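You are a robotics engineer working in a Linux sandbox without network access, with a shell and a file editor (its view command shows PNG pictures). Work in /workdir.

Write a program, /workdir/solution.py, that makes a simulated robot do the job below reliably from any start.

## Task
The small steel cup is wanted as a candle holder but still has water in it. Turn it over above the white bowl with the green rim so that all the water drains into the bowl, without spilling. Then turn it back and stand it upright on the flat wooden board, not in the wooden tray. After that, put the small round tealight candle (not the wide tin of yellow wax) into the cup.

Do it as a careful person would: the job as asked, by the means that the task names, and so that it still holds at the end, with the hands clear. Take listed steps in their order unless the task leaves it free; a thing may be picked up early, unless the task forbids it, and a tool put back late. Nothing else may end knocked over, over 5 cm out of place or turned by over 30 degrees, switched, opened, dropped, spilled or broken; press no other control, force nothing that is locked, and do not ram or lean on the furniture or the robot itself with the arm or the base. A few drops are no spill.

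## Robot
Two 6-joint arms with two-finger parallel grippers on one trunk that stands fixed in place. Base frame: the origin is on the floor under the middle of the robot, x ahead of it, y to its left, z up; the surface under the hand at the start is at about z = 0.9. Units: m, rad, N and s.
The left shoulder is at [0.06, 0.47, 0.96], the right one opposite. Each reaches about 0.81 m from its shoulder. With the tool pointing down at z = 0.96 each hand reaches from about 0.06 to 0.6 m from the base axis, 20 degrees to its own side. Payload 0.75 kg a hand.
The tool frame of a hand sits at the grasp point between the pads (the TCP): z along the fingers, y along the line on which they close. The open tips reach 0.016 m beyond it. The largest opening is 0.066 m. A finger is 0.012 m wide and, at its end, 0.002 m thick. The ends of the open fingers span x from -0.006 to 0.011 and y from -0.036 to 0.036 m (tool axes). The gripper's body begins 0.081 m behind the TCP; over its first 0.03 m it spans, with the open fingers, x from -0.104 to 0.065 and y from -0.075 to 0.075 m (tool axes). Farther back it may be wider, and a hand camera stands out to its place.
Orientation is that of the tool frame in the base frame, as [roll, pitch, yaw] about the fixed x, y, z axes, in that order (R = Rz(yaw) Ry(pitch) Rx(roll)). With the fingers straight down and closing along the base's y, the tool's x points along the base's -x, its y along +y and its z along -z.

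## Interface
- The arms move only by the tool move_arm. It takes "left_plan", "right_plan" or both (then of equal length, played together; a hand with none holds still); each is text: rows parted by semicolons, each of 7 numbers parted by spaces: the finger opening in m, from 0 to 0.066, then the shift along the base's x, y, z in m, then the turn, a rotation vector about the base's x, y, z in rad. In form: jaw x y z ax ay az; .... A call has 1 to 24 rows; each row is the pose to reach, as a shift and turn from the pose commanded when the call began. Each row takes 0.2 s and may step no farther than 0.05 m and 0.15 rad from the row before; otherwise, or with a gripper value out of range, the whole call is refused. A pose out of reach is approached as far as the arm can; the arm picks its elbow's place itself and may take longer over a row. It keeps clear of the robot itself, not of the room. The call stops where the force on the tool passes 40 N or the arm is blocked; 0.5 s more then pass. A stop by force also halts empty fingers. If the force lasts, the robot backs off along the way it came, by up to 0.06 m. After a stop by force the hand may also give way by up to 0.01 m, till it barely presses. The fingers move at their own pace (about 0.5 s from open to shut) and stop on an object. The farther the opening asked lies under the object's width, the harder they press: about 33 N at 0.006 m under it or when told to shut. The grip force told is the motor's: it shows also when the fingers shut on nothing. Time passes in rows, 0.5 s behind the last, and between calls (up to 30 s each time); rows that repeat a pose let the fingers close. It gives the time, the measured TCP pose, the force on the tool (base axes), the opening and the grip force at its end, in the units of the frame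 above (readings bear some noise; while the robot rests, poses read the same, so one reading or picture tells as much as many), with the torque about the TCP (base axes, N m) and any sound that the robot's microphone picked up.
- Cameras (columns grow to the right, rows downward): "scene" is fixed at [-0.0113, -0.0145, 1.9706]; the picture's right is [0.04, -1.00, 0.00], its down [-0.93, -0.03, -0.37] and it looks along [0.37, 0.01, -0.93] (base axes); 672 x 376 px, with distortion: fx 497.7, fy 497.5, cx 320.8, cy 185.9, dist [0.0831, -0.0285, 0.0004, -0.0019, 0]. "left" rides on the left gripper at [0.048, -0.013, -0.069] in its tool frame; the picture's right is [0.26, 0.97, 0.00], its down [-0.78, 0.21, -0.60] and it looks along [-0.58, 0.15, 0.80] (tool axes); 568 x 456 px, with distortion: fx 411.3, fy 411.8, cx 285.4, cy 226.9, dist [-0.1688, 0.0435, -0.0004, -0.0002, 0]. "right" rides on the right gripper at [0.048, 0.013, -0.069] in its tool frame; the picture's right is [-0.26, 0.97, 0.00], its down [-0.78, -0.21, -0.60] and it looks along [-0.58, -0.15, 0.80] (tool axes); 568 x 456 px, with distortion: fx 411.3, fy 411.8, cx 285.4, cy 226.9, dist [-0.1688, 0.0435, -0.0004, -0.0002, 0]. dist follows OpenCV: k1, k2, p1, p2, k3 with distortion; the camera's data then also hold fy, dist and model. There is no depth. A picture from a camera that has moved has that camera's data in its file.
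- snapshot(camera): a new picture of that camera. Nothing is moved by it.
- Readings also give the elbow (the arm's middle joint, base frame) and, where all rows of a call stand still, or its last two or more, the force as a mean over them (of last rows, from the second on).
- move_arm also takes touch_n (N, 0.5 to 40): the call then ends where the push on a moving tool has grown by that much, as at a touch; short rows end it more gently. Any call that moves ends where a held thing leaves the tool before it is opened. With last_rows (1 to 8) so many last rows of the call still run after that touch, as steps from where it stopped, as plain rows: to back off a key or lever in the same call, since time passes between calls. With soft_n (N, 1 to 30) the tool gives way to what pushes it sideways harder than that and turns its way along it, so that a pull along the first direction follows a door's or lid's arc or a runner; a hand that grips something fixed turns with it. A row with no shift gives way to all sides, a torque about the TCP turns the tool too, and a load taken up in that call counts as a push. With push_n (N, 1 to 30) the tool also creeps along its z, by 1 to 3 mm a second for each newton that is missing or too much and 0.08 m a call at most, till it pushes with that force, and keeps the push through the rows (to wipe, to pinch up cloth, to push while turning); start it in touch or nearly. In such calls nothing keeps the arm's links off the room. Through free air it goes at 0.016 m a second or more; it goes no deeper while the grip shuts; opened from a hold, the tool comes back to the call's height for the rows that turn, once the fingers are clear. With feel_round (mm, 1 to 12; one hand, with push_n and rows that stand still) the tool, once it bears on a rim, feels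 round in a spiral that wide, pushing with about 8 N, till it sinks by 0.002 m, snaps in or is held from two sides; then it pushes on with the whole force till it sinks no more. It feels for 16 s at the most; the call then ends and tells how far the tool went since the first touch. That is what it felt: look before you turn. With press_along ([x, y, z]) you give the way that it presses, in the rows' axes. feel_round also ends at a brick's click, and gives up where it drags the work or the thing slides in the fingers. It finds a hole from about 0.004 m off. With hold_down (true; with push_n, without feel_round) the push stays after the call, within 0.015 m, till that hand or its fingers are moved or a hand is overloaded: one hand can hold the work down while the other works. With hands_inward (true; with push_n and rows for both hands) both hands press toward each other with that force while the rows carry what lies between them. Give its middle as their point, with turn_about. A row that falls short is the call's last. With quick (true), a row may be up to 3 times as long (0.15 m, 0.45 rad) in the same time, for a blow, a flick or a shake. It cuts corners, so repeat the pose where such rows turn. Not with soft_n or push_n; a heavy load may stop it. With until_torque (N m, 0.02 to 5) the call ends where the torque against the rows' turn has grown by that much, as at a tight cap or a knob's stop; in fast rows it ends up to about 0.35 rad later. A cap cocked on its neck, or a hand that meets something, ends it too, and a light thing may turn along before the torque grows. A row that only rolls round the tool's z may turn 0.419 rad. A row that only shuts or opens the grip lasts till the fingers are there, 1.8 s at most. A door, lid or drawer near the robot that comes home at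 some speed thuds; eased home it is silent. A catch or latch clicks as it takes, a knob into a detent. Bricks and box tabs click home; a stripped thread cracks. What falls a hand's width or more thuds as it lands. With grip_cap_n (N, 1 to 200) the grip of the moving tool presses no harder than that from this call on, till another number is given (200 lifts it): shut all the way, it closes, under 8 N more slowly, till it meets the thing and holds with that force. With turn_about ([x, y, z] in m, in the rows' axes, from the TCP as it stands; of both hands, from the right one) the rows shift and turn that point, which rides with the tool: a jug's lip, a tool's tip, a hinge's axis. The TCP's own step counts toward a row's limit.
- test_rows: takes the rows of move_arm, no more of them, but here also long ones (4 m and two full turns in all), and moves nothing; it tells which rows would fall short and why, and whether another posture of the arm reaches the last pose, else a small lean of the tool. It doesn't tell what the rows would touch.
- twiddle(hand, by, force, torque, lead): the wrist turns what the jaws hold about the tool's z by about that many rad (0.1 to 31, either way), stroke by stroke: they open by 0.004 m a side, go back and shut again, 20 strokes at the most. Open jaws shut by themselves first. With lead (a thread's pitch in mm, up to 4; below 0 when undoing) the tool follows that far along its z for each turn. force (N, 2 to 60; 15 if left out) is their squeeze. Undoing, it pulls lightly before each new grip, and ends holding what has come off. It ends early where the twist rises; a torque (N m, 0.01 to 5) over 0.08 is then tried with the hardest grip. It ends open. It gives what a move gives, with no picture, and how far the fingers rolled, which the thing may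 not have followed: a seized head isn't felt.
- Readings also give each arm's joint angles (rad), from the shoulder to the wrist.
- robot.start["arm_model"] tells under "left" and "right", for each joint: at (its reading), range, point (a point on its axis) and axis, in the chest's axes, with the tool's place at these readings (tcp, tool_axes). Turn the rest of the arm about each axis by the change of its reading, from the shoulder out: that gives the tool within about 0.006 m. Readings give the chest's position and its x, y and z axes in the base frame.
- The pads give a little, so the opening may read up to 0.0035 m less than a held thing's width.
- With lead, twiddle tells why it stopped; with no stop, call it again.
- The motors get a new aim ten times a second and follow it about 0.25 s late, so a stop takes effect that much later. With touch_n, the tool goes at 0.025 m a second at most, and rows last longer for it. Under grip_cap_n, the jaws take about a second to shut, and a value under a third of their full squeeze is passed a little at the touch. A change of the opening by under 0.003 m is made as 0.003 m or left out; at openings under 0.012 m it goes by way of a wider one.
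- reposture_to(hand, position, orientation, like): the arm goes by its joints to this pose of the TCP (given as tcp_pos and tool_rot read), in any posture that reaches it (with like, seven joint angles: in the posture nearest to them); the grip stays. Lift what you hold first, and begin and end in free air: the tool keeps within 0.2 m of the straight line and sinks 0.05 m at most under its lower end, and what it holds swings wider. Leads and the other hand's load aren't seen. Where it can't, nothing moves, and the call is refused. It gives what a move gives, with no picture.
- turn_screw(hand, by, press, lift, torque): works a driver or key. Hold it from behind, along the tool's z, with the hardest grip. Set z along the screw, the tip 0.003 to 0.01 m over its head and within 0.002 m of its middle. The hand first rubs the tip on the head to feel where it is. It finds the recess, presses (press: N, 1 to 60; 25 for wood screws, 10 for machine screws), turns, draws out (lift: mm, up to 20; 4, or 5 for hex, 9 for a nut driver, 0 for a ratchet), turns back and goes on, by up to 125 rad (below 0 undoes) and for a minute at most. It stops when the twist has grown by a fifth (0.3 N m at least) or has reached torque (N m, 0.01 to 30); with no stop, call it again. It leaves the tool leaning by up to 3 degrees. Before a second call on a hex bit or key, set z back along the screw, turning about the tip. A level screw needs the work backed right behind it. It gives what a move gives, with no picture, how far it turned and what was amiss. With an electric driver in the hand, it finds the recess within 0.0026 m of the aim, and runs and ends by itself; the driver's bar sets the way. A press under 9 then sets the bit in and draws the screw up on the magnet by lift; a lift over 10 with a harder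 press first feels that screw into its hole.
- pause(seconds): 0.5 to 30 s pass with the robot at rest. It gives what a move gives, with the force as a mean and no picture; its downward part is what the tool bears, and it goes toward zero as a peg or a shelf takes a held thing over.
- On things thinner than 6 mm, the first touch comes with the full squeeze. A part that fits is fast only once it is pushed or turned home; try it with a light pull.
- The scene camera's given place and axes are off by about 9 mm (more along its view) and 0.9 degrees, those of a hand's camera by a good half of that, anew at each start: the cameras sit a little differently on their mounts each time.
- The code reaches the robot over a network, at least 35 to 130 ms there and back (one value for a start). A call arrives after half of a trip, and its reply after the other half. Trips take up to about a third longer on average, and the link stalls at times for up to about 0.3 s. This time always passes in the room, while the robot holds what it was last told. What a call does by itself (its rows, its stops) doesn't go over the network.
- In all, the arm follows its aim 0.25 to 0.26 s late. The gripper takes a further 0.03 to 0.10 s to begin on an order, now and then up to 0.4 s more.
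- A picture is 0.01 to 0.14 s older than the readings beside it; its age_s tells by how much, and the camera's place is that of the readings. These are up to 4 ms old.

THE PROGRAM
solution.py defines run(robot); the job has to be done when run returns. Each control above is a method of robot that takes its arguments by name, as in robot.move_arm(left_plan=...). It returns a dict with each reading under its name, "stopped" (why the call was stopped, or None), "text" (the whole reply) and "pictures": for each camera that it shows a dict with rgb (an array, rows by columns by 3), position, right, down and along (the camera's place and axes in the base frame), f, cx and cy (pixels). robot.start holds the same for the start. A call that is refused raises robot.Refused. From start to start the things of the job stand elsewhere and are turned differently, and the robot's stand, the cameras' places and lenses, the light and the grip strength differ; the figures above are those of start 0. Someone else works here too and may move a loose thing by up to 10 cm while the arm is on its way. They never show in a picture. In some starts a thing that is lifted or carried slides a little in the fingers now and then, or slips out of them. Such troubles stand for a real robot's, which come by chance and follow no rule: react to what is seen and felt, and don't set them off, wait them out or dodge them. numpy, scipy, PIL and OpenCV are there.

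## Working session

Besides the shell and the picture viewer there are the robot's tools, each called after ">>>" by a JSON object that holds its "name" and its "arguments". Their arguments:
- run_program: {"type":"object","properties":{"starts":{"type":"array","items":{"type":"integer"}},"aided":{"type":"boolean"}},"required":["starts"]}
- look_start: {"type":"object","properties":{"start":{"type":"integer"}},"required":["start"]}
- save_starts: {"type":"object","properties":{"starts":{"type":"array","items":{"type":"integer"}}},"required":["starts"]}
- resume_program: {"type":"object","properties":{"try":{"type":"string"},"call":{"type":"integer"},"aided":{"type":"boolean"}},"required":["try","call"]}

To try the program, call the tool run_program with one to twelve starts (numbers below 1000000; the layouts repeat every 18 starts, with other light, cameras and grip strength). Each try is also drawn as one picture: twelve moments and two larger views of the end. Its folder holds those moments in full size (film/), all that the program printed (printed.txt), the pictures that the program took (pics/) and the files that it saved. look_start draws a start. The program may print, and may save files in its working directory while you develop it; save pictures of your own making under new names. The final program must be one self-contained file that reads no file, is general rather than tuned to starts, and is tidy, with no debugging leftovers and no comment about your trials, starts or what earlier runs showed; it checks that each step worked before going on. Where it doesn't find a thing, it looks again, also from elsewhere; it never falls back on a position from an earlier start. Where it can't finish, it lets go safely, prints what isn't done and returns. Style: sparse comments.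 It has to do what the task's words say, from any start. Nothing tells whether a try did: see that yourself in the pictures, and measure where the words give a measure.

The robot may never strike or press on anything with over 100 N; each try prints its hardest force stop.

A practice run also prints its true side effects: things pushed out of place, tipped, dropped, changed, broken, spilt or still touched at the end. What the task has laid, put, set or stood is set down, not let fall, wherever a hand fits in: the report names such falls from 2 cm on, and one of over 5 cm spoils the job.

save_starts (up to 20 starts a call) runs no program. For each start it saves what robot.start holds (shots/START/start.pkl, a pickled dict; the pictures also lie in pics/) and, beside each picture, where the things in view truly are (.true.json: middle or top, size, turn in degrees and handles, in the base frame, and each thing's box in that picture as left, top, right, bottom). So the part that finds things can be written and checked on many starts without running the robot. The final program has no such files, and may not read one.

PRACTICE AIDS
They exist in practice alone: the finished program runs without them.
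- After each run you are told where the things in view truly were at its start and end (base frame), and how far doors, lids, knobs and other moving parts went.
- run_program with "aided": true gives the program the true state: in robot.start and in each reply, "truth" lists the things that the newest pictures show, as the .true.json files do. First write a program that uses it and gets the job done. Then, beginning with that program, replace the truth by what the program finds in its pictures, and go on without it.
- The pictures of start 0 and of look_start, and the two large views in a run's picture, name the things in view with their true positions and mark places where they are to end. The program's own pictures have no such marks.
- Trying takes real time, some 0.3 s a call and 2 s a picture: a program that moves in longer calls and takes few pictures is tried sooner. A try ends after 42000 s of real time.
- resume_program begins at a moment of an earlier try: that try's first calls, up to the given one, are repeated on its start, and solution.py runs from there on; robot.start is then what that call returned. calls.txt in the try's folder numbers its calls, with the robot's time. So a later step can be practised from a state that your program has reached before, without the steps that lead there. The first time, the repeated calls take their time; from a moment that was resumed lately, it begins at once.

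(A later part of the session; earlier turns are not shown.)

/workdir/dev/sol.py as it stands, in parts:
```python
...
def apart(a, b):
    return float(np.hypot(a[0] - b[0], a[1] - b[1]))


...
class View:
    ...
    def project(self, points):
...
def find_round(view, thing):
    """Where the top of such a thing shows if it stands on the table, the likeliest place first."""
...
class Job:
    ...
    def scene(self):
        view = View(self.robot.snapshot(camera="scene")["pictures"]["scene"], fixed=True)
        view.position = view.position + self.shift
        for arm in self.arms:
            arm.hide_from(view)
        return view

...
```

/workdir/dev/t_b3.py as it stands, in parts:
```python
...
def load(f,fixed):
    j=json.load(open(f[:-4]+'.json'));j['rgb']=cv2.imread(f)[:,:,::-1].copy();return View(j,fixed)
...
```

>>> {"name": "run_program", "arguments": {"starts": [50,51,52,53,54,55,56,57,58]}}

```text
start 50: the program ran to its end; ended at 133 s after 101 calls; force stops 0; side effects: none; picture: runs/040_start50/film.png
truly, at the start (base frame, m): steel cup middle [0.565, 0.328, 0.925], turned 89.0 degrees; soup bowl middle [0.546, 0.123, 0.928], turned 154.0 degrees; dry cheese board middle [0.403, -0.109, 0.91], turned -150.0 degrees; tealight middle [0.29, 0.107, 0.91], turned -70.0 degrees; market tray middle [0.437, -0.45, 0.93], turned 90.0 degrees; felt waxing pad middle [0.397, 0.42, 0.925], turned 97.0 degrees
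truly, at the end (base frame, m): steel cup middle [0.396, -0.117, 0.945], turned 3.0 degrees; soup bowl middle [0.546, 0.123, 0.928], turned 154.0 degrees; dry cheese board middle [0.403, -0.109, 0.91], turned -150.0 degrees; tealight middle [0.397, -0.117, 0.934], turned -94.0 degrees; felt waxing pad middle [0.397, 0.42, 0.925], turned 97.0 degrees; market tray middle [0.437, -0.45, 0.93], turned 90.0 degrees; comfrey packet middle [0.48, 0.57, 0.909], turned 86.0 degrees; soap press lever middle [0.701, 0.45, 1.113], turned to -0.0 degrees (shut 0.0, open 53.0)
truly, parts that move: soap press lever turns from 0 (shut) to 53 (open) degrees: -0 at the start, -0 to -0 on the way, -0 at the end; bottle capper lever turns from 0 (shut) to 53 (open) degrees: -0 at the start, -0 to -0 on the way, -0 at the end
The job is done.

start 51: the program ran to its end; ended at 162 s after 116 calls; force stops 0; side effects: none; picture: runs/040_start51/film.png
truly, at the start (base frame, m): steel cup middle [0.374, 0.18, 0.925], turned -57.0 degrees; soup bowl middle [0.583, 0.073, 0.928], turned -146.0 degrees; dry cheese board middle [0.404, -0.186, 0.91], turned -26.0 degrees; tealight middle [0.397, -0.011, 0.91], turned -72.0 degrees; market tray middle [0.433, -0.55, 0.93], turned 90.0 degrees; felt waxing pad middle [0.393, 0.32, 0.925], turned 97.0 degrees; cider bottle middle [0.66, -0.34, 0.988], turned 92.0 degrees; comfrey packet middle [0.48, 0.47, 0.909], turned 86.0 degrees; soap press lever middle [0.701, 0.35, 1.113], turned to -0.0 degrees (shut 0.0, open 53.0)
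truly, at the end (base frame, m): steel cup middle [0.365, -0.157, 0.945], turned -109.0 degrees; soup bowl middle [0.583, 0.073, 0.928], turned -146.0 degrees; dry cheese board middle [0.404, -0.186, 0.91], turned -26.0 degrees; tealight middle [0.365, -0.156, 0.934], turned -75.0 degrees; market tray middle [0.433, -0.55, 0.93], turned 90.0 degrees; felt waxing pad middle [0.393, 0.32, 0.925], turned 97.0 degrees; comfrey packet middle [0.48, 0.47, 0.909], turned 86.0 degrees; soap press lever middle [0.701, 0.35, 1.113], turned to -0.0 degrees (shut 0.0, open 53.0); cider bottle middle [0.66, -0.34, 0.988], turned 92.0 degrees
truly, parts that move: soap press lever turns from 0 (shut) to 53 (open) degrees: -0 at the start, -0 to -0 on the way, -0 at the end; bottle capper lever turns from 0 (shut) to 53 (open) degrees: -0 at the start, -0 to -0 on the way, -0 at the end
the tealight is not where it was
The job is done.

start 52: the program ran to its end; ended at 165 s after 128 calls; force stops 0; side effects: none; picture: runs/040_start52/film.png
truly, at the start (base frame, m): steel cup middle [0.406, 0.021, 0.925], turned 14.0 degrees; soup bowl middle [0.54, 0.114, 0.928], turned 10.0 degrees; dry cheese board middle [0.4, -0.231, 0.91], turned 82.0 degrees; tealight middle [0.242, -0.095, 0.91], turned -104.0 degrees; comfrey packet middle [0.48, 0.47, 0.909], turned 86.0 degrees; felt waxing pad middle [0.36, 0.288, 0.925], turned 97.0 degrees; bottle capper lever middle [0.703, -0.17, 1.244], turned to -0.0 degrees (shut 0.0, open 53.0); soap press lever middle [0.701, 0.35, 1.113], turned to -0.0 degrees (shut 0.0, open 53.0); cider bottle middle [0.66, -0.34, 0.988], turned 92.0 degrees
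truly, at the end (base frame, m): steel cup middle [0.399, -0.225, 0.945], turned 2.0 degrees; soup bowl middle [0.54, 0.114, 0.928], turned 10.0 degrees; dry cheese board middle [0.4, -0.231, 0.91], turned 82.0 degrees; tealight middle [0.4, -0.225, 0.934], turned -132.0 degrees; market tray middle [0.4, -0.582, 0.93], turned 90.0 degrees; felt waxing pad middle [0.36, 0.288, 0.925], turned 97.0 degrees; comfrey packet middle [0.48, 0.47, 0.909], turned 86.0 degrees; soap press lever middle [0.701, 0.35, 1.113], turned to -0.0 degrees (shut 0.0, open 53.0); cider bottle middle [0.66, -0.34, 0.988], turned 92.0 degrees
truly, parts that move: bottle capper lever turns from 0 (shut) to 53 (open) degrees: -0 at the start, -0 to -0 on the way, -0 at the end; soap press lever turns from 0 (shut) to 53 (open) degrees: -0 at the start, -0 to -0 on the way, -0 at the end
The job is done.

start 53: the program ran to its end; ended at 222 s after 147 calls; force stops 0; side effects: none; picture: runs/040_start53/film.png
truly, at the start (base frame, m): steel cup middle [0.507, 0.273, 0.925], turned 5.0 degrees; soup bowl middle [0.468, 0.1, 0.928], turned 114.0 degrees; dry cheese board middle [0.392, -0.247, 0.91], turned 4.0 degrees; tealight middle [0.323, -0.105, 0.91], turned -62.0 degrees; market tray middle [0.45, -0.532, 0.93], turned 90.0 degrees; felt waxing pad middle [0.41, 0.338, 0.925], turned 97.0 degrees
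truly, at the end (base frame, m): steel cup middle [0.391, -0.253, 0.945], turned -122.0 degrees; soup bowl middle [0.468, 0.1, 0.928], turned 114.0 degrees; dry cheese board middle [0.392, -0.247, 0.91], turned 4.0 degrees; tealight middle [0.39, -0.253, 0.934], turned -38.0 degrees; market tray middle [0.45, -0.532, 0.93], turned 90.0 degrees; felt waxing pad middle [0.41, 0.338, 0.925], turned 97.0 degrees; comfrey packet middle [0.53, 0.57, 0.909], turned 86.0 degrees
truly, parts that move: soap press lever turns from 0 (shut) to 53 (open) degrees: -0 at the start, -0 to -0 on the way, -0 at the end; bottle capper lever turns from 0 (shut) to 53 (open) degrees: -0 at the start, -0 to -0 on the way, -0 at the end
the cup is not where it was
The job is done.

start 54: the program ran to its end; ended at 185 s after 120 calls; force stops 0; side effects: none; picture: runs/040_start54/film.png
truly, at the start (base frame, m): steel cup middle [0.375, 0.148, 0.925], turned 165.0 degrees; soup bowl middle [0.467, 0.028, 0.928], turned -8.0 degrees; dry cheese board middle [0.452, -0.213, 0.91], turned 6.0 degrees; tealight middle [0.322, -0.05, 0.91], turned -126.0 degrees; felt waxing pad middle [0.41, 0.374, 0.925], turned 97.0 degrees; market tray middle [0.45, -0.496, 0.93], turned 90.0 degrees; comfrey packet middle [0.53, 0.57, 0.909], turned 86.0 degrees
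truly, at the end (base frame, m): steel cup middle [0.455, -0.221, 0.945], turned 102.0 degrees; soup bowl middle [0.467, 0.028, 0.928], turned -8.0 degrees; dry cheese board middle [0.452, -0.213, 0.91], turned 6.0 degrees; tealight middle [0.454, -0.221, 0.934], turned -156.0 degrees; felt waxing pad middle [0.41, 0.374, 0.925], turned 97.0 degrees; market tray middle [0.45, -0.496, 0.93], turned 90.0 degrees; comfrey packet middle [0.53, 0.57, 0.909], turned 86.0 degrees
truly, parts that move: bottle capper lever turns from 0 (shut) to 53 (open) degrees: -0 at the start, -0 to -0 on the way, -0 at the end
the tealight is not where it was
The job is done.

start 55: the program ran to its end; ended at 204 s after 147 calls; force stops 0; side effects: none; picture: runs/040_start55/film.png
truly, at the start (base frame, m): steel cup middle [0.389, 0.182, 0.925], turned 178.0 degrees; soup bowl middle [0.545, 0.202, 0.928], turned 122.0 degrees; dry cheese board middle [0.428, -0.168, 0.91], turned -178.0 degrees; tealight middle [0.342, -0.022, 0.91], turned -142.0 degrees; market tray middle [0.449, -0.5, 0.93], turned 90.0 degrees; felt waxing pad middle [0.409, 0.37, 0.925], turned 97.0 degrees; cider bottle middle [0.66, -0.29, 0.988], turned 92.0 degrees
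truly, at the end (base frame, m): steel cup middle [0.384, -0.151, 0.945], turned 101.0 degrees; soup bowl middle [0.545, 0.202, 0.928], turned 122.0 degrees; dry cheese board middle [0.428, -0.168, 0.91], turned -178.0 degrees; tealight middle [0.383, -0.151, 0.934], turned -152.0 degrees; market tray middle [0.449, -0.5, 0.93], turned 90.0 degrees; felt waxing pad middle [0.409, 0.37, 0.925], turned 97.0 degrees; comfrey packet middle [0.48, 0.52, 0.909], turned 86.0 degrees; soap press lever middle [0.701, 0.4, 1.113], turned to -0.0 degrees (shut 0.0, open 53.0); cider bottle middle [0.66, -0.29, 0.988], turned 92.0 degrees
truly, parts that move: soap press lever turns from 0 (shut) to 53 (open) degrees: -0 at the start, -0 to -0 on the way, -0 at the end; bottle capper lever turns from 0 (shut) to 53 (open) degrees: -0 at the start, -0 to -0 on the way, -0 at the end
the cup can't be turned over as it is held
The job is done.

start 56: the program ran to its end; ended at 139 s after 108 calls; force stops 0; side effects: none; picture: runs/040_start56/film.png
truly, at the start (base frame, m): steel cup middle [0.456, 0.11, 0.925], turned -87.0 degrees; soup bowl middle [0.502, -0.09, 0.928], turned -87.0 degrees; dry cheese board middle [0.364, -0.321, 0.91], turned 159.0 degrees; tealight middle [0.28, -0.149, 0.91], turned -144.0 degrees; comfrey packet middle [0.48, 0.32, 0.909], turned 86.0 degrees; felt waxing pad middle [0.36, 0.219, 0.925], turned 97.0 degrees; bottle capper lever middle [0.703, -0.32, 1.244], turned to -0.0 degrees (shut 0.0, open 53.0)
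truly, at the end (base frame, m): steel cup middle [0.366, -0.32, 0.945], turned -130.0 degrees; soup bowl middle [0.502, -0.09, 0.928], turned -87.0 degrees; dry cheese board middle [0.364, -0.321, 0.91], turned 159.0 degrees; tealight middle [0.366, -0.319, 0.934], turned -173.0 degrees; market tray middle [0.4, -0.651, 0.93], turned 90.0 degrees; comfrey packet middle [0.48, 0.32, 0.909], turned 86.0 degrees; felt waxing pad middle [0.36, 0.219, 0.925], turned 97.0 degrees; cider bottle middle [0.66, -0.49, 0.988], turned 92.0 degrees; bottle capper lever middle [0.703, -0.32, 1.244], turned to -0.0 degrees (shut 0.0, open 53.0)
truly, parts that move: bottle capper lever turns from 0 (shut) to 53 (open) degrees: -0 at the start, -0 to -0 on the way, -0 at the end; soap press lever turns from 0 (shut) to 53 (open) degrees: -0 at the start, -0 to -0 on the way, -0 at the end
The job is done.

start 57: the program ran to its end; ended at 148 s after 109 calls; force stops 0; side effects: none; picture: runs/040_start57/film.png
truly, at the start (base frame, m): steel cup middle [0.467, 0.26, 0.925], turned -101.0 degrees; soup bowl middle [0.458, 0.113, 0.928], turned 156.0 degrees; dry cheese board middle [0.417, -0.165, 0.91], turned -71.0 degrees; tealight middle [0.285, 0.027, 0.91], turned 68.0 degrees; market tray middle [0.37, -0.5, 0.93], turned 90.0 degrees; felt waxing pad middle [0.33, 0.37, 0.925], turned 97.0 degrees; open board wax tin middle [0.56, -0.73, 0.912], turned -90.0 degrees; cider bottle middle [0.66, -0.29, 0.988], turned 92.0 degrees
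truly, at the end (base frame, m): steel cup middle [0.4, -0.114, 0.945], turned -79.0 degrees; soup bowl middle [0.458, 0.113, 0.928], turned 156.0 degrees; dry cheese board middle [0.417, -0.165, 0.91], turned -71.0 degrees; tealight middle [0.399, -0.115, 0.934], turned 50.0 degrees; market tray middle [0.37, -0.5, 0.93], turned 90.0 degrees; felt waxing pad middle [0.33, 0.37, 0.925], turned 97.0 degrees; comfrey packet middle [0.48, 0.52, 0.909], turned 86.0 degrees; soap press lever middle [0.701, 0.4, 1.113], turned to -0.0 degrees (shut 0.0, open 53.0); open board wax tin middle [0.56, -0.73, 0.912], turned -90.0 degrees
truly, parts that move: soap press lever turns from 0 (shut) to 53 (open) degrees: -0 at the start, -0 to -0 on the way, -0 at the end; bottle capper lever turns from 0 (shut) to 53 (open) degrees: -0 at the start, -0 to -0 on the way, -0 at the end
The job is done.

start 58: the program ran to its end; ended at 187 s after 136 calls; force stops 0; side effects: none; picture: runs/040_start58/film.png
truly, at the start (base frame, m): steel cup middle [0.283, 0.146, 0.925], turned -27.0 degrees; soup bowl middle [0.532, 0.072, 0.928], turned 144.0 degrees; dry cheese board middle [0.337, -0.26, 0.91], turned -167.0 degrees; tealight middle [0.509, -0.099, 0.91], turned 29.0 degrees; market tray middle [0.4, -0.58, 0.93], turned 90.0 degrees; felt waxing pad middle [0.36, 0.29, 0.925], turned 97.0 degrees; comfrey packet middle [0.48, 0.52, 0.909], turned 86.0 degrees; soap press lever middle [0.701, 0.4, 1.113], turned to -0.0 degrees (shut 0.0, open 53.0); cider bottle middle [0.66, -0.29, 0.988], turned 92.0 degrees
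truly, at the end (base frame, m): steel cup middle [0.345, -0.262, 0.945], turned -68.0 degrees; soup bowl middle [0.532, 0.072, 0.928], turned 144.0 degrees; dry cheese board middle [0.337, -0.26, 0.91], turned -167.0 degrees; tealight middle [0.346, -0.262, 0.934], turned 6.0 degrees; market tray middle [0.4, -0.58, 0.93], turned 90.0 degrees; felt waxing pad middle [0.36, 0.29, 0.925], turned 97.0 degrees; soap press lever middle [0.701, 0.4, 1.113], turned to -0.0 degrees (shut 0.0, open 53.0); cider bottle middle [0.66, -0.29, 0.988], turned 92.0 degrees
truly, parts that move: soap press lever turns from 0 (shut) to 53 (open) degrees: -0 at the start, -0 to -0 on the way, -0 at the end; bottle capper lever turns from 0 (shut) to 53 (open) degrees: -0 at the start, -0 to -0 on the way, -0 at the end
The job is done.
```

>>> {"name": "run_program", "arguments": {"starts": [59,60,61,62,63,64,65,66,67]}}

```text
start 59: the program ran to its end; ended at 148 s after 113 calls; force stops 0; side effects: none; picture: runs/041_start59/film.png
truly, at the start (base frame, m): steel cup middle [0.386, 0.261, 0.925], turned -24.0 degrees; soup bowl middle [0.513, 0.085, 0.928], turned -168.0 degrees; dry cheese board middle [0.355, -0.11, 0.91], turned 1.0 degrees; tealight middle [0.255, 0.056, 0.91], turned 135.0 degrees; market tray middle [0.337, -0.55, 0.93], turned 90.0 degrees; felt waxing pad middle [0.297, 0.32, 0.925], turned 97.0 degrees; cider bottle middle [0.66, -0.34, 0.988], turned 92.0 degrees; comfrey packet middle [0.48, 0.47, 0.909], turned 86.0 degrees; soap press lever middle [0.701, 0.35, 1.113], turned to -0.0 degrees (shut 0.0, open 53.0)
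truly, at the end (base frame, m): steel cup middle [0.355, -0.112, 0.945], turned 1.0 degrees; soup bowl middle [0.513, 0.085, 0.928], turned -168.0 degrees; dry cheese board middle [0.355, -0.11, 0.91], turned 1.0 degrees; tealight middle [0.355, -0.113, 0.934], turned 109.0 degrees; market tray middle [0.337, -0.55, 0.93], turned 90.0 degrees; felt waxing pad middle [0.297, 0.32, 0.925], turned 97.0 degrees; comfrey packet middle [0.48, 0.47, 0.909], turned 86.0 degrees; soap press lever middle [0.701, 0.35, 1.113], turned to -0.0 degrees (shut 0.0, open 53.0); cider bottle middle [0.66, -0.34, 0.988], turned 92.0 degrees
truly, parts that move: soap press lever turns from 0 (shut) to 53 (open) degrees: -0 at the start, -0 to -0 on the way, -0 at the end; bottle capper lever turns from 0 (shut) to 53 (open) degrees: -0 at the start, -0 to -0 on the way, -0 at the end
The job is done.

start 60: the program ran to its end; ended at 244 s after 176 calls; force stops 0; side effects: none; picture: runs/041_start60/film.png
truly, at the start (base frame, m): steel cup middle [0.389, 0.22, 0.925], turned -48.0 degrees; soup bowl middle [0.492, -0.059, 0.928], turned -5.0 degrees; dry cheese board middle [0.411, -0.248, 0.91], turned 177.0 degrees; tealight middle [0.368, -0.014, 0.91], turned 78.0 degrees; market tray middle [0.45, -0.533, 0.93], turned 90.0 degrees; felt waxing pad middle [0.41, 0.337, 0.925], turned 97.0 degrees
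truly, at the end (base frame, m): steel cup middle [0.431, -0.23, 0.945], turned 171.0 degrees; soup bowl middle [0.492, -0.059, 0.928], turned -5.0 degrees; dry cheese board middle [0.411, -0.248, 0.91], turned 177.0 degrees; tealight middle [0.43, -0.23, 0.934], turned 76.0 degrees; market tray middle [0.45, -0.533, 0.93], turned 90.0 degrees; felt waxing pad middle [0.41, 0.337, 0.925], turned 97.0 degrees; comfrey packet middle [0.53, 0.57, 0.909], turned 86.0 degrees
truly, parts that move: soap press lever turns from 0 (shut) to 53 (open) degrees: -0 at the start, -0 to -0 on the way, -0 at the end; bottle capper lever turns from 0 (shut) to 53 (open) degrees: -0 at the start, -0 to -0 on the way, -0 at the end
the tealight is not where it was
The job is done.

start 61: the program ran to its end; ended at 137 s after 95 calls; force stops 0; side effects: none; picture: runs/041_start61/film.png
truly, at the start (base frame, m): steel cup middle [0.323, 0.199, 0.925], turned -174.0 degrees; soup bowl middle [0.435, 0.057, 0.928], turned 127.0 degrees; dry cheese board middle [0.388, -0.193, 0.91], turned -77.0 degrees; tealight middle [0.292, 0.085, 0.91], turned 173.0 degrees; market tray middle [0.4, -0.521, 0.93], turned 90.0 degrees; felt waxing pad middle [0.36, 0.349, 0.925], turned 97.0 degrees
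truly, at the end (base frame, m): steel cup middle [0.381, -0.15, 0.945], turned 136.0 degrees; soup bowl middle [0.435, 0.057, 0.928], turned 127.0 degrees; dry cheese board middle [0.388, -0.193, 0.91], turned -77.0 degrees; tealight middle [0.381, -0.15, 0.934], turned 173.0 degrees; market tray middle [0.4, -0.521, 0.93], turned 90.0 degrees; felt waxing pad middle [0.36, 0.349, 0.925], turned 97.0 degrees; comfrey packet middle [0.48, 0.57, 0.909], turned 86.0 degrees
truly, parts that move: soap press lever turns from 0 (shut) to 53 (open) degrees: -0 at the start, -0 to -0 on the way, -0 at the end; bottle capper lever turns from 0 (shut) to 53 (open) degrees: -0 at the start, -0 to -0 on the way, -0 at the end
The job is done.

start 62: the program ran to its end; ended at 292 s after 228 calls; force stops 0; side effects: none; picture: runs/041_start62/film.png
truly, at the start (base frame, m): steel cup middle [0.37, 0.075, 0.925], turned -74.0 degrees; soup bowl middle [0.529, 0.031, 0.928], turned 159.0 degrees; dry cheese board middle [0.347, -0.296, 0.91], turned -176.0 degrees; tealight middle [0.368, -0.138, 0.91], turned -108.0 degrees; market tray middle [0.4, -0.632, 0.93], turned 90.0 degrees; comfrey packet middle [0.48, 0.42, 0.909], turned 86.0 degrees; felt waxing pad middle [0.36, 0.238, 0.925], turned 97.0 degrees; cider bottle middle [0.66, -0.39, 0.988], turned 92.0 degrees; soap press lever middle [0.701, 0.3, 1.113], turned to -0.0 degrees (shut 0.0, open 53.0)
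truly, at the end (base frame, m): steel cup middle [0.351, -0.303, 0.945], turned -124.0 degrees; soup bowl middle [0.529, 0.031, 0.928], turned 159.0 degrees; dry cheese board middle [0.347, -0.296, 0.91], turned -176.0 degrees; tealight middle [0.35, -0.303, 0.934], turned -141.0 degrees; market tray middle [0.4, -0.632, 0.93], turned 90.0 degrees; comfrey packet middle [0.48, 0.42, 0.909], turned 86.0 degrees; felt waxing pad middle [0.36, 0.238, 0.925], turned 97.0 degrees; cider bottle middle [0.66, -0.39, 0.988], turned 92.0 degrees; soap press lever middle [0.701, 0.3, 1.113], turned to -0.0 degrees (shut 0.0, open 53.0)
truly, parts that move: soap press lever turns from 0 (shut) to 53 (open) degrees: -0 at the start, -0 to -0 on the way, -0 at the end; bottle capper lever turns from 0 (shut) to 53 (open) degrees: -0 at the start, -0 to -0 on the way, -0 at the end
no way for the cup was found
the tealight is not where it was
The job is done.

start 63: the program ran to its end; ended at 218 s after 160 calls; force stops 0; side effects: none; picture: runs/041_start63/film.png
truly, at the start (base frame, m): steel cup middle [0.308, 0.178, 0.925], turned 100.0 degrees; soup bowl middle [0.474, 0.135, 0.928], turned 49.0 degrees; dry cheese board middle [0.347, -0.119, 0.91], turned 151.0 degrees; tealight middle [0.316, 0.105, 0.91], turned 28.0 degrees; market tray middle [0.353, -0.45, 0.93], turned 90.0 degrees; felt waxing pad middle [0.313, 0.42, 0.925], turned 97.0 degrees; open board wax tin middle [0.543, -0.68, 0.912], turned -90.0 degrees; ink pad middle [0.633, -0.63, 0.906], turned 90.0 degrees
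truly, at the end (base frame, m): steel cup middle [0.343, -0.125, 0.945], turned 103.0 degrees; soup bowl middle [0.474, 0.135, 0.928], turned 49.0 degrees; dry cheese board middle [0.347, -0.119, 0.91], turned 151.0 degrees; tealight middle [0.344, -0.124, 0.934], turned 5.0 degrees; market tray middle [0.353, -0.45, 0.93], turned 90.0 degrees; felt waxing pad middle [0.313, 0.42, 0.925], turned 97.0 degrees; comfrey packet middle [0.48, 0.57, 0.909], turned 86.0 degrees; soap press lever middle [0.701, 0.45, 1.113], turned to -0.0 degrees (shut 0.0, open 53.0); open board wax tin middle [0.543, -0.68, 0.912], turned -90.0 degrees; ink pad middle [0.633, -0.63, 0.906], turned 90.0 degrees
truly, parts that move: soap press lever turns from 0 (shut) to 53 (open) degrees: -0 at the start, -0 to -0 on the way, -0 at the end; bottle capper lever turns from 0 (shut) to 53 (open) degrees: -0 at the start, -0 to -0 on the way, -0 at the end
the cup did not sit well in the fingers
The job is done.

start 64: the program ran to its end; ended at 132 s after 97 calls; force stops 0; side effects: none; picture: runs/041_start64/film.png
truly, at the start (base frame, m): steel cup middle [0.298, 0.196, 0.925], turned -49.0 degrees; soup bowl middle [0.522, 0.097, 0.928], turned -114.0 degrees; dry cheese board middle [0.388, -0.161, 0.91], turned 2.0 degrees; tealight middle [0.394, 0.035, 0.91], turned -132.0 degrees; market tray middle [0.338, -0.5, 0.93], turned 90.0 degrees; felt waxing pad middle [0.298, 0.37, 0.925], turned 97.0 degrees; open board wax tin middle [0.528, -0.73, 0.912], turned -90.0 degrees; cider bottle middle [0.66, -0.29, 0.988], turned 92.0 degrees
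truly, at the end (base frame, m): steel cup middle [0.363, -0.149, 0.945], turned -84.0 degrees; soup bowl middle [0.522, 0.097, 0.928], turned -115.0 degrees; dry cheese board middle [0.388, -0.161, 0.91], turned 2.0 degrees; tealight middle [0.363, -0.15, 0.934], turned -142.0 degrees; market tray middle [0.338, -0.5, 0.93], turned 90.0 degrees; felt waxing pad middle [0.298, 0.37, 0.925], turned 97.0 degrees; comfrey packet middle [0.48, 0.52, 0.909], turned 86.0 degrees; soap press lever middle [0.701, 0.4, 1.113], turned to -0.0 degrees (shut 0.0, open 53.0); open board wax tin middle [0.528, -0.73, 0.912], turned -90.0 degrees
truly, parts that move: soap press lever turns from 0 (shut) to 53 (open) degrees: -0 at the start, -0 to -0 on the way, -0 at the end; bottle capper lever turns from 0 (shut) to 53 (open) degrees: -0 at the start, -0 to -0 on the way, -0 at the end
The job is done.

start 65: the program ran to its end; ended at 137 s after 102 calls; force stops 0; side effects: none; picture: runs/041_start65/film.png
truly, at the start (base frame, m): steel cup middle [0.362, 0.153, 0.925], turned 11.0 degrees; soup bowl middle [0.491, 0.176, 0.928], turned 4.0 degrees; dry cheese board middle [0.348, -0.115, 0.91], turned 87.0 degrees; tealight middle [0.312, 0.052, 0.91], turned 174.0 degrees; market tray middle [0.4, -0.449, 0.93], turned 90.0 degrees; felt waxing pad middle [0.36, 0.421, 0.925], turned 97.0 degrees; open board wax tin middle [0.59, -0.679, 0.912], turned -90.0 degrees; cider bottle middle [0.66, -0.29, 0.988], turned 92.0 degrees
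truly, at the end (base frame, m): steel cup middle [0.327, -0.127, 0.945], turned 11.0 degrees; soup bowl middle [0.491, 0.176, 0.928], turned 4.0 degrees; dry cheese board middle [0.348, -0.115, 0.91], turned 87.0 degrees; tealight middle [0.326, -0.127, 0.934], turned 147.0 degrees; felt waxing pad middle [0.36, 0.421, 0.925], turned 97.0 degrees; market tray middle [0.4, -0.449, 0.93], turned 90.0 degrees; comfrey packet middle [0.48, 0.52, 0.909], turned 86.0 degrees; soap press lever middle [0.701, 0.4, 1.113], turned to -0.0 degrees (shut 0.0, open 53.0); open board wax tin middle [0.59, -0.679, 0.912], turned -90.0 degrees; cider bottle middle [0.66, -0.29, 0.988], turned 92.0 degrees
truly, parts that move: soap press lever turns from 0 (shut) to 53 (open) degrees: -0 at the start, -0 to -0 on the way, -0 at the end; bottle capper lever turns from 0 (shut) to 53 (open) degrees: -0 at the start, -0 to -0 on the way, -0 at the end
The job is done.

start 66: the program ran to its end; ended at 197 s after 143 calls; force stops 0; side effects: none; picture: runs/041_start66/film.png
truly, at the start (base frame, m): steel cup middle [0.244, 0.226, 0.925], turned -91.0 degrees; soup bowl middle [0.535, 0.156, 0.928], turned 79.0 degrees; dry cheese board middle [0.327, -0.176, 0.91], turned -27.0 degrees; tealight middle [0.401, 0.106, 0.91], turned 79.0 degrees; market tray middle [0.373, -0.5, 0.93], turned 90.0 degrees; felt waxing pad middle [0.333, 0.37, 0.925], turned 97.0 degrees; comfrey packet middle [0.48, 0.52, 0.909], turned 86.0 degrees; soap press lever middle [0.701, 0.4, 1.113], turned to -0.0 degrees (shut 0.0, open 53.0); open board wax tin middle [0.563, -0.73, 0.912], turned -90.0 degrees; cider bottle middle [0.66, -0.29, 0.988], turned 92.0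 degrees
truly, at the end (base frame, m): steel cup middle [0.331, -0.173, 0.945], turned -132.0 degrees; soup bowl middle [0.535, 0.156, 0.928], turned 78.0 degrees; dry cheese board middle [0.327, -0.176, 0.91], turned -27.0 degrees; tealight middle [0.331, -0.173, 0.934], turned 37.0 degrees; market tray middle [0.373, -0.5, 0.93], turned 90.0 degrees; felt waxing pad middle [0.333, 0.37, 0.925], turned 97.0 degrees; comfrey packet middle [0.48, 0.52, 0.909], turned 86.0 degrees; soap press lever middle [0.701, 0.4, 1.113], turned to -0.0 degrees (shut 0.0, open 53.0); open board wax tin middle [0.563, -0.73, 0.912], turned -90.0 degrees; cider bottle middle [0.66, -0.29, 0.988], turned 92.0 degrees
truly, parts that move: soap press lever turns from 0 (shut) to 53 (open) degrees: -0 at the start, -0 to -0 on the way, -0 at the end; bottle capper lever turns from 0 (shut) to 53 (open) degrees: -0 at the start, -0 to -0 on the way, -0 at the end
The job is done.

start 67: the program ran to its end; ended at 127 s after 90 calls; force stops 0; side effects: none; picture: runs/041_start67/film.png
truly, at the start (base frame, m): steel cup middle [0.343, 0.225, 0.925], turned 28.0 degrees; soup bowl middle [0.567, 0.175, 0.928], turned -46.0 degrees; dry cheese board middle [0.401, -0.212, 0.91], turned 164.0 degrees; tealight middle [0.305, -0.049, 0.91], turned -3.0 degrees; market tray middle [0.4, -0.53, 0.93], turned 90.0 degrees; felt waxing pad middle [0.36, 0.34, 0.925], turned 97.0 degrees
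truly, at the end (base frame, m): steel cup middle [0.342, -0.152, 0.945], turned -41.0 degrees; soup bowl middle [0.567, 0.175, 0.928], turned -46.0 degrees; dry cheese board middle [0.401, -0.212, 0.91], turned 164.0 degrees; tealight middle [0.342, -0.151, 0.934], turned -10.0 degrees; market tray middle [0.4, -0.53, 0.93], turned 90.0 degrees; felt waxing pad middle [0.36, 0.34, 0.925], turned 97.0 degrees; comfrey packet middle [0.48, 0.57, 0.909], turned 86.0 degrees; soap press lever middle [0.701, 0.45, 1.113], turned to -0.0 degrees (shut 0.0, open 53.0)
truly, parts that move: soap press lever turns from 0 (shut) to 53 (open) degrees: -0 at the start, -0 to -0 on the way, -0 at the end; bottle capper lever turns from 0 (shut) to 53 (open) degrees: -0 at the start, -0 to -0 on the way, -0 at the end
The job is done.
```

```bash
cd /workdir/dev; cat > /tmp/v.py <<'EOF'
import glob,json,cv2,numpy as np
runs=sorted(glob.glob('/workdir/runs/04[01]_start*'))
A=[];B=[]
for r in runs:
    fs=[f for f in sorted(glob.glob(r+'/pics/*.json')) if 'scene' not in f]
    J=[json.load(open(f)) for f in fs]
    k=int(np.argmax([abs(j['right'][2]) for j in J]))
    im=cv2.resize(cv2.imread(fs[k][:-5]+'.png'),(228,183),interpolation=cv2.INTER_AREA)
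    cv2.putText(im,r.split('start')[1],(4,18),0,0.6,(0,255,0),2);A.append(im)
    # first steep hand picture over the cup with the tealight held is hard to pick; use the first picture after the cup is set down
    last=cv2.imread(fs[-1][:-5]+'.png');im=cv2.resize(last,(228,183),interpolation=cv2.INTER_AREA)
    cv2.putText(im,r.split('start')[1],(4,18),0,0.6,(0,255,255),2);B.append(im)
g=lambda L:np.vstack([np.hstack(L[6*i:6*i+6]) for i in range(3)])
cv2.imwrite('/tmp/m0.png',np.vstack([g(A),g(B)]))
EOF
timeout 100 python3 /tmp/v.py
```

```text
(no output)
```

View /tmp/m0.png

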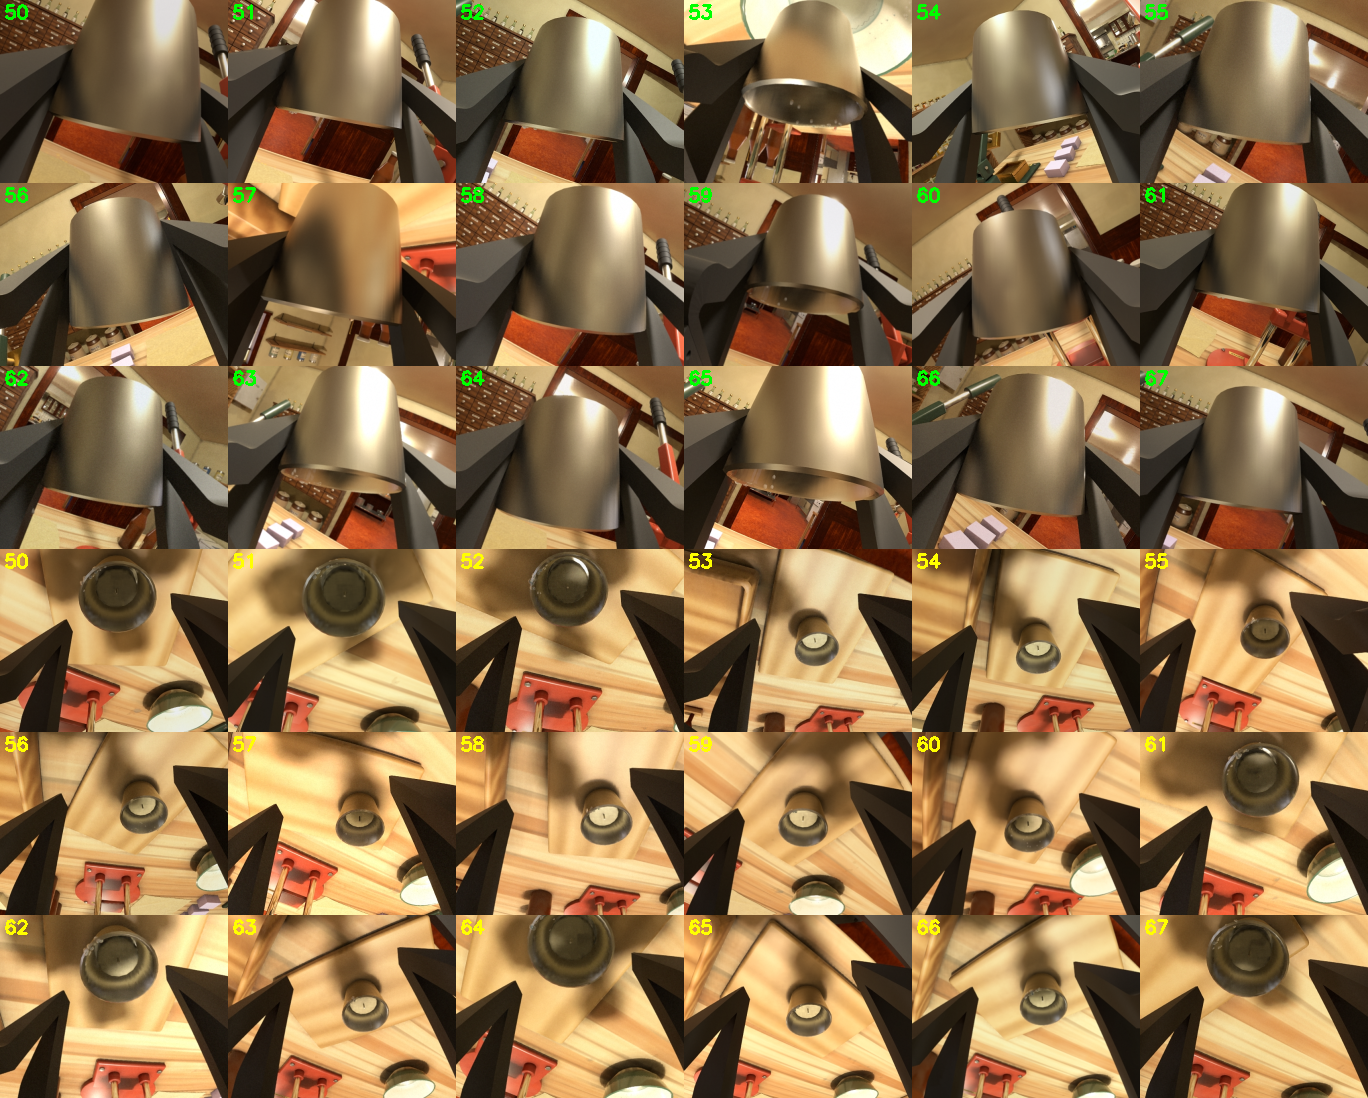

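View /workdir/runs/041_start62/film.png

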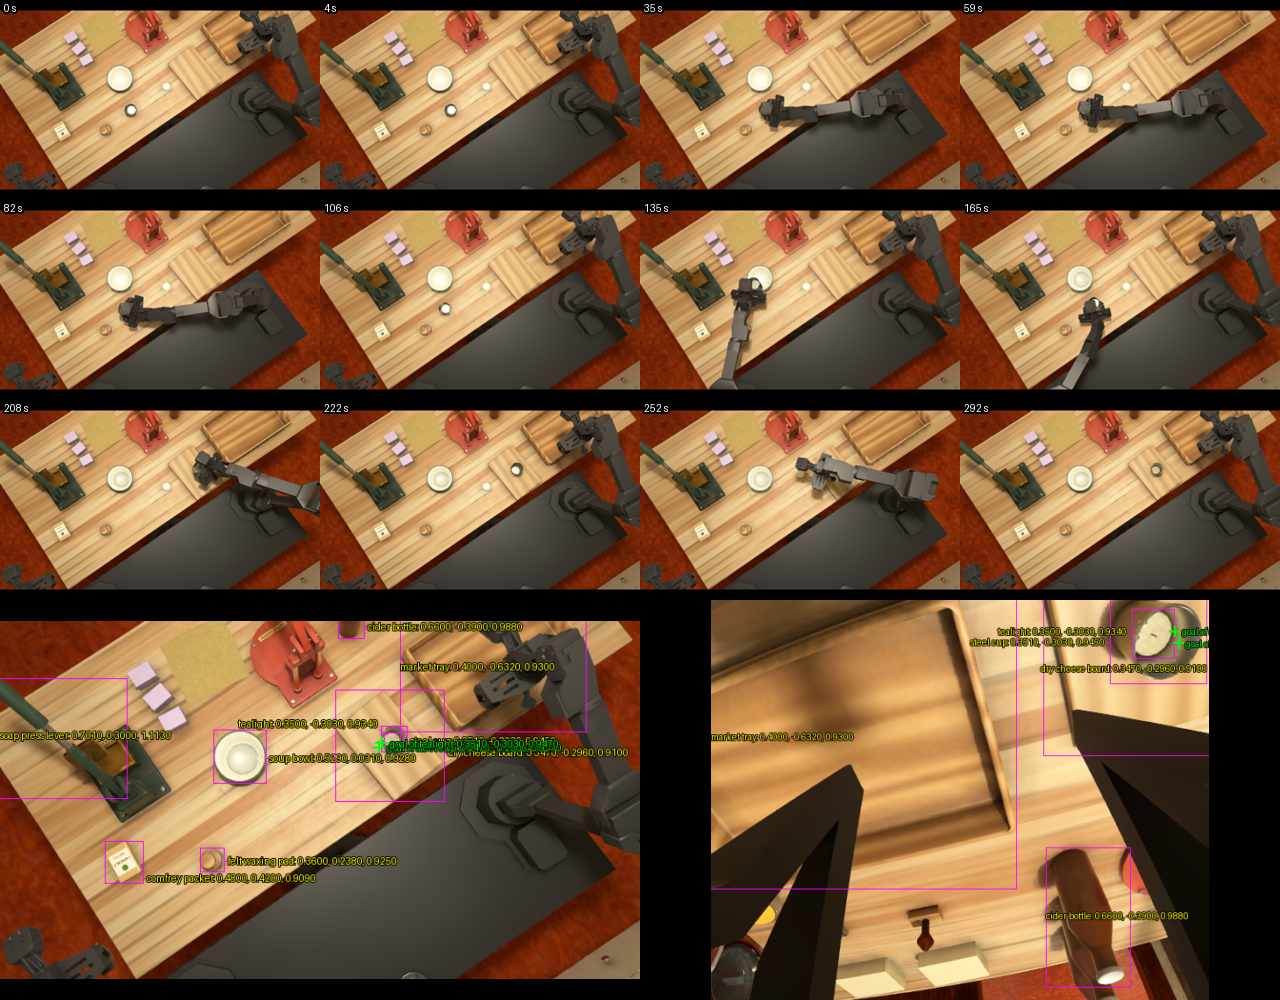

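```bash
cd /workdir/dev; cat > /tmp/v.py <<'EOF'
import glob,json,cv2,numpy as np,sys
sys.path.insert(0,'/workdir/dev')
import sol as S
from t_b3 import load
A=[]
for n in (53,57):
    r=glob.glob(f'/workdir/runs/04[01]_start{n}')[0]
    fs=[f for f in sorted(glob.glob(r+'/pics/*.json')) if 'scene' not in f]
    k=int(np.argmin([json.load(open(f))['down'][2] for f in fs]))
    im=cv2.resize(cv2.imread(fs[k][:-5]+'.png'),(342,274));cv2.putText(im,str(n),(4,18),0,0.6,(0,255,0),2);A.append(im)
    f=sorted(glob.glob(r+'/pics/*scene.png'))[-1];v=load(f,True);c=v.project(np.array([0.46,0.1,0.95])).astype(int)
    im=cv2.imread(f)[max(c[1]-55,0):c[1]+55,max(c[0]-69,0):c[0]+69];A.append(cv2.resize(im,(342,274),interpolation=cv2.INTER_CUBIC))
cv2.imwrite('/tmp/m0.png',np.hstack(A))
for n,th in ((51,S.TEALIGHT),(54,S.TEALIGHT),(60,S.TEALIGHT),(62,S.TEALIGHT),(53,S.CUP)):
    r=glob.glob(f'/workdir/runs/04[01]_start{n}')[0];out=[];last=None
    for f in sorted(glob.glob(r+'/pics/*scene.png')):
        v=load(f,True);F=S.find_round(v,th)
        if th is S.TEALIGHT:
            X=S.find_round(v,S.CUP);F=[p for p in F if all(S.apart(p,x)>0.03 for x in X)]
        p=[tuple((q[:2]*100).round().astype(int).tolist()) for q in F]
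        if p!=last: out.append(f"{f.split('/')[-1][:3]}:{p}")
        last=p
    print(n,' '.join(out))
EOF
timeout 300 python3 /tmp/v.py; cat /workdir/runs/04[01]_start*/printed.txt | sort | uniq -c; cmp /workdir/solution.py /workdir/runs/041_start67/solution.py && echo "final file = tried file"
```

```text
51 000:[(40, -1)] 073:[(46, -1)] 136:[]
54 000:[(32, -4)] 043:[(47, 4)] 048:[(32, -4)] 073:[(30, 3)] 134:[(45, -21)]
60 000:[(39, 2), (25, 42)] 004:[(39, 1)] 005:[(39, 2)] 006:[(39, 1)] 103:[(39, 2)] 114:[(47, 4)] 197:[(46, -20)]
62 000:[(36, -16)] 213:[(43, -17)] 260:[]
53 000:[(53, 25), (39, 37), (41, 29), (41, -51)] 004:[(53, 25), (41, 63), (50, 23), (58, -60), (58, -62)] 005:[(53, 25), (50, 23), (41, 63), (58, -60), (41, -51)] 006:[(53, 25), (41, 63), (50, 23), (58, -60)] 048:[(59, 14), (40, 29), (58, -60), (59, -62)] 076:[(39, -2), (37, -3), (42, 64)] 077:[(39, -2), (37, -3), (41, 64), (59, -61)] 108:[(41, 63), (41, -23), (52, -28), (51, -28)] 121:[(41, -27), (40, -28), (41, 63), (59, -60)] 122:[(41, -27), (41, 63)] 123:[(40, -28), (41, 63), (59, -60)] 164:[(41, 63), (59, -61)] 165:[(40, -28), (42, 63), (59, -61)]
     18 The job is done.
      1 no way for the cup was found
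      1 the cup can't be turned over as it is held
      1 the cup did not sit well in the fingers
      1 the cup is not where it was
      4 the tealight is not where it was
final file = tried file
```

View /tmp/m0.png

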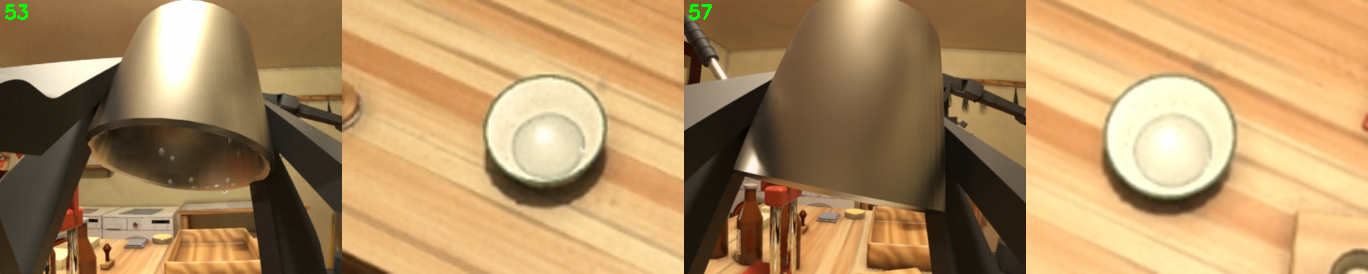

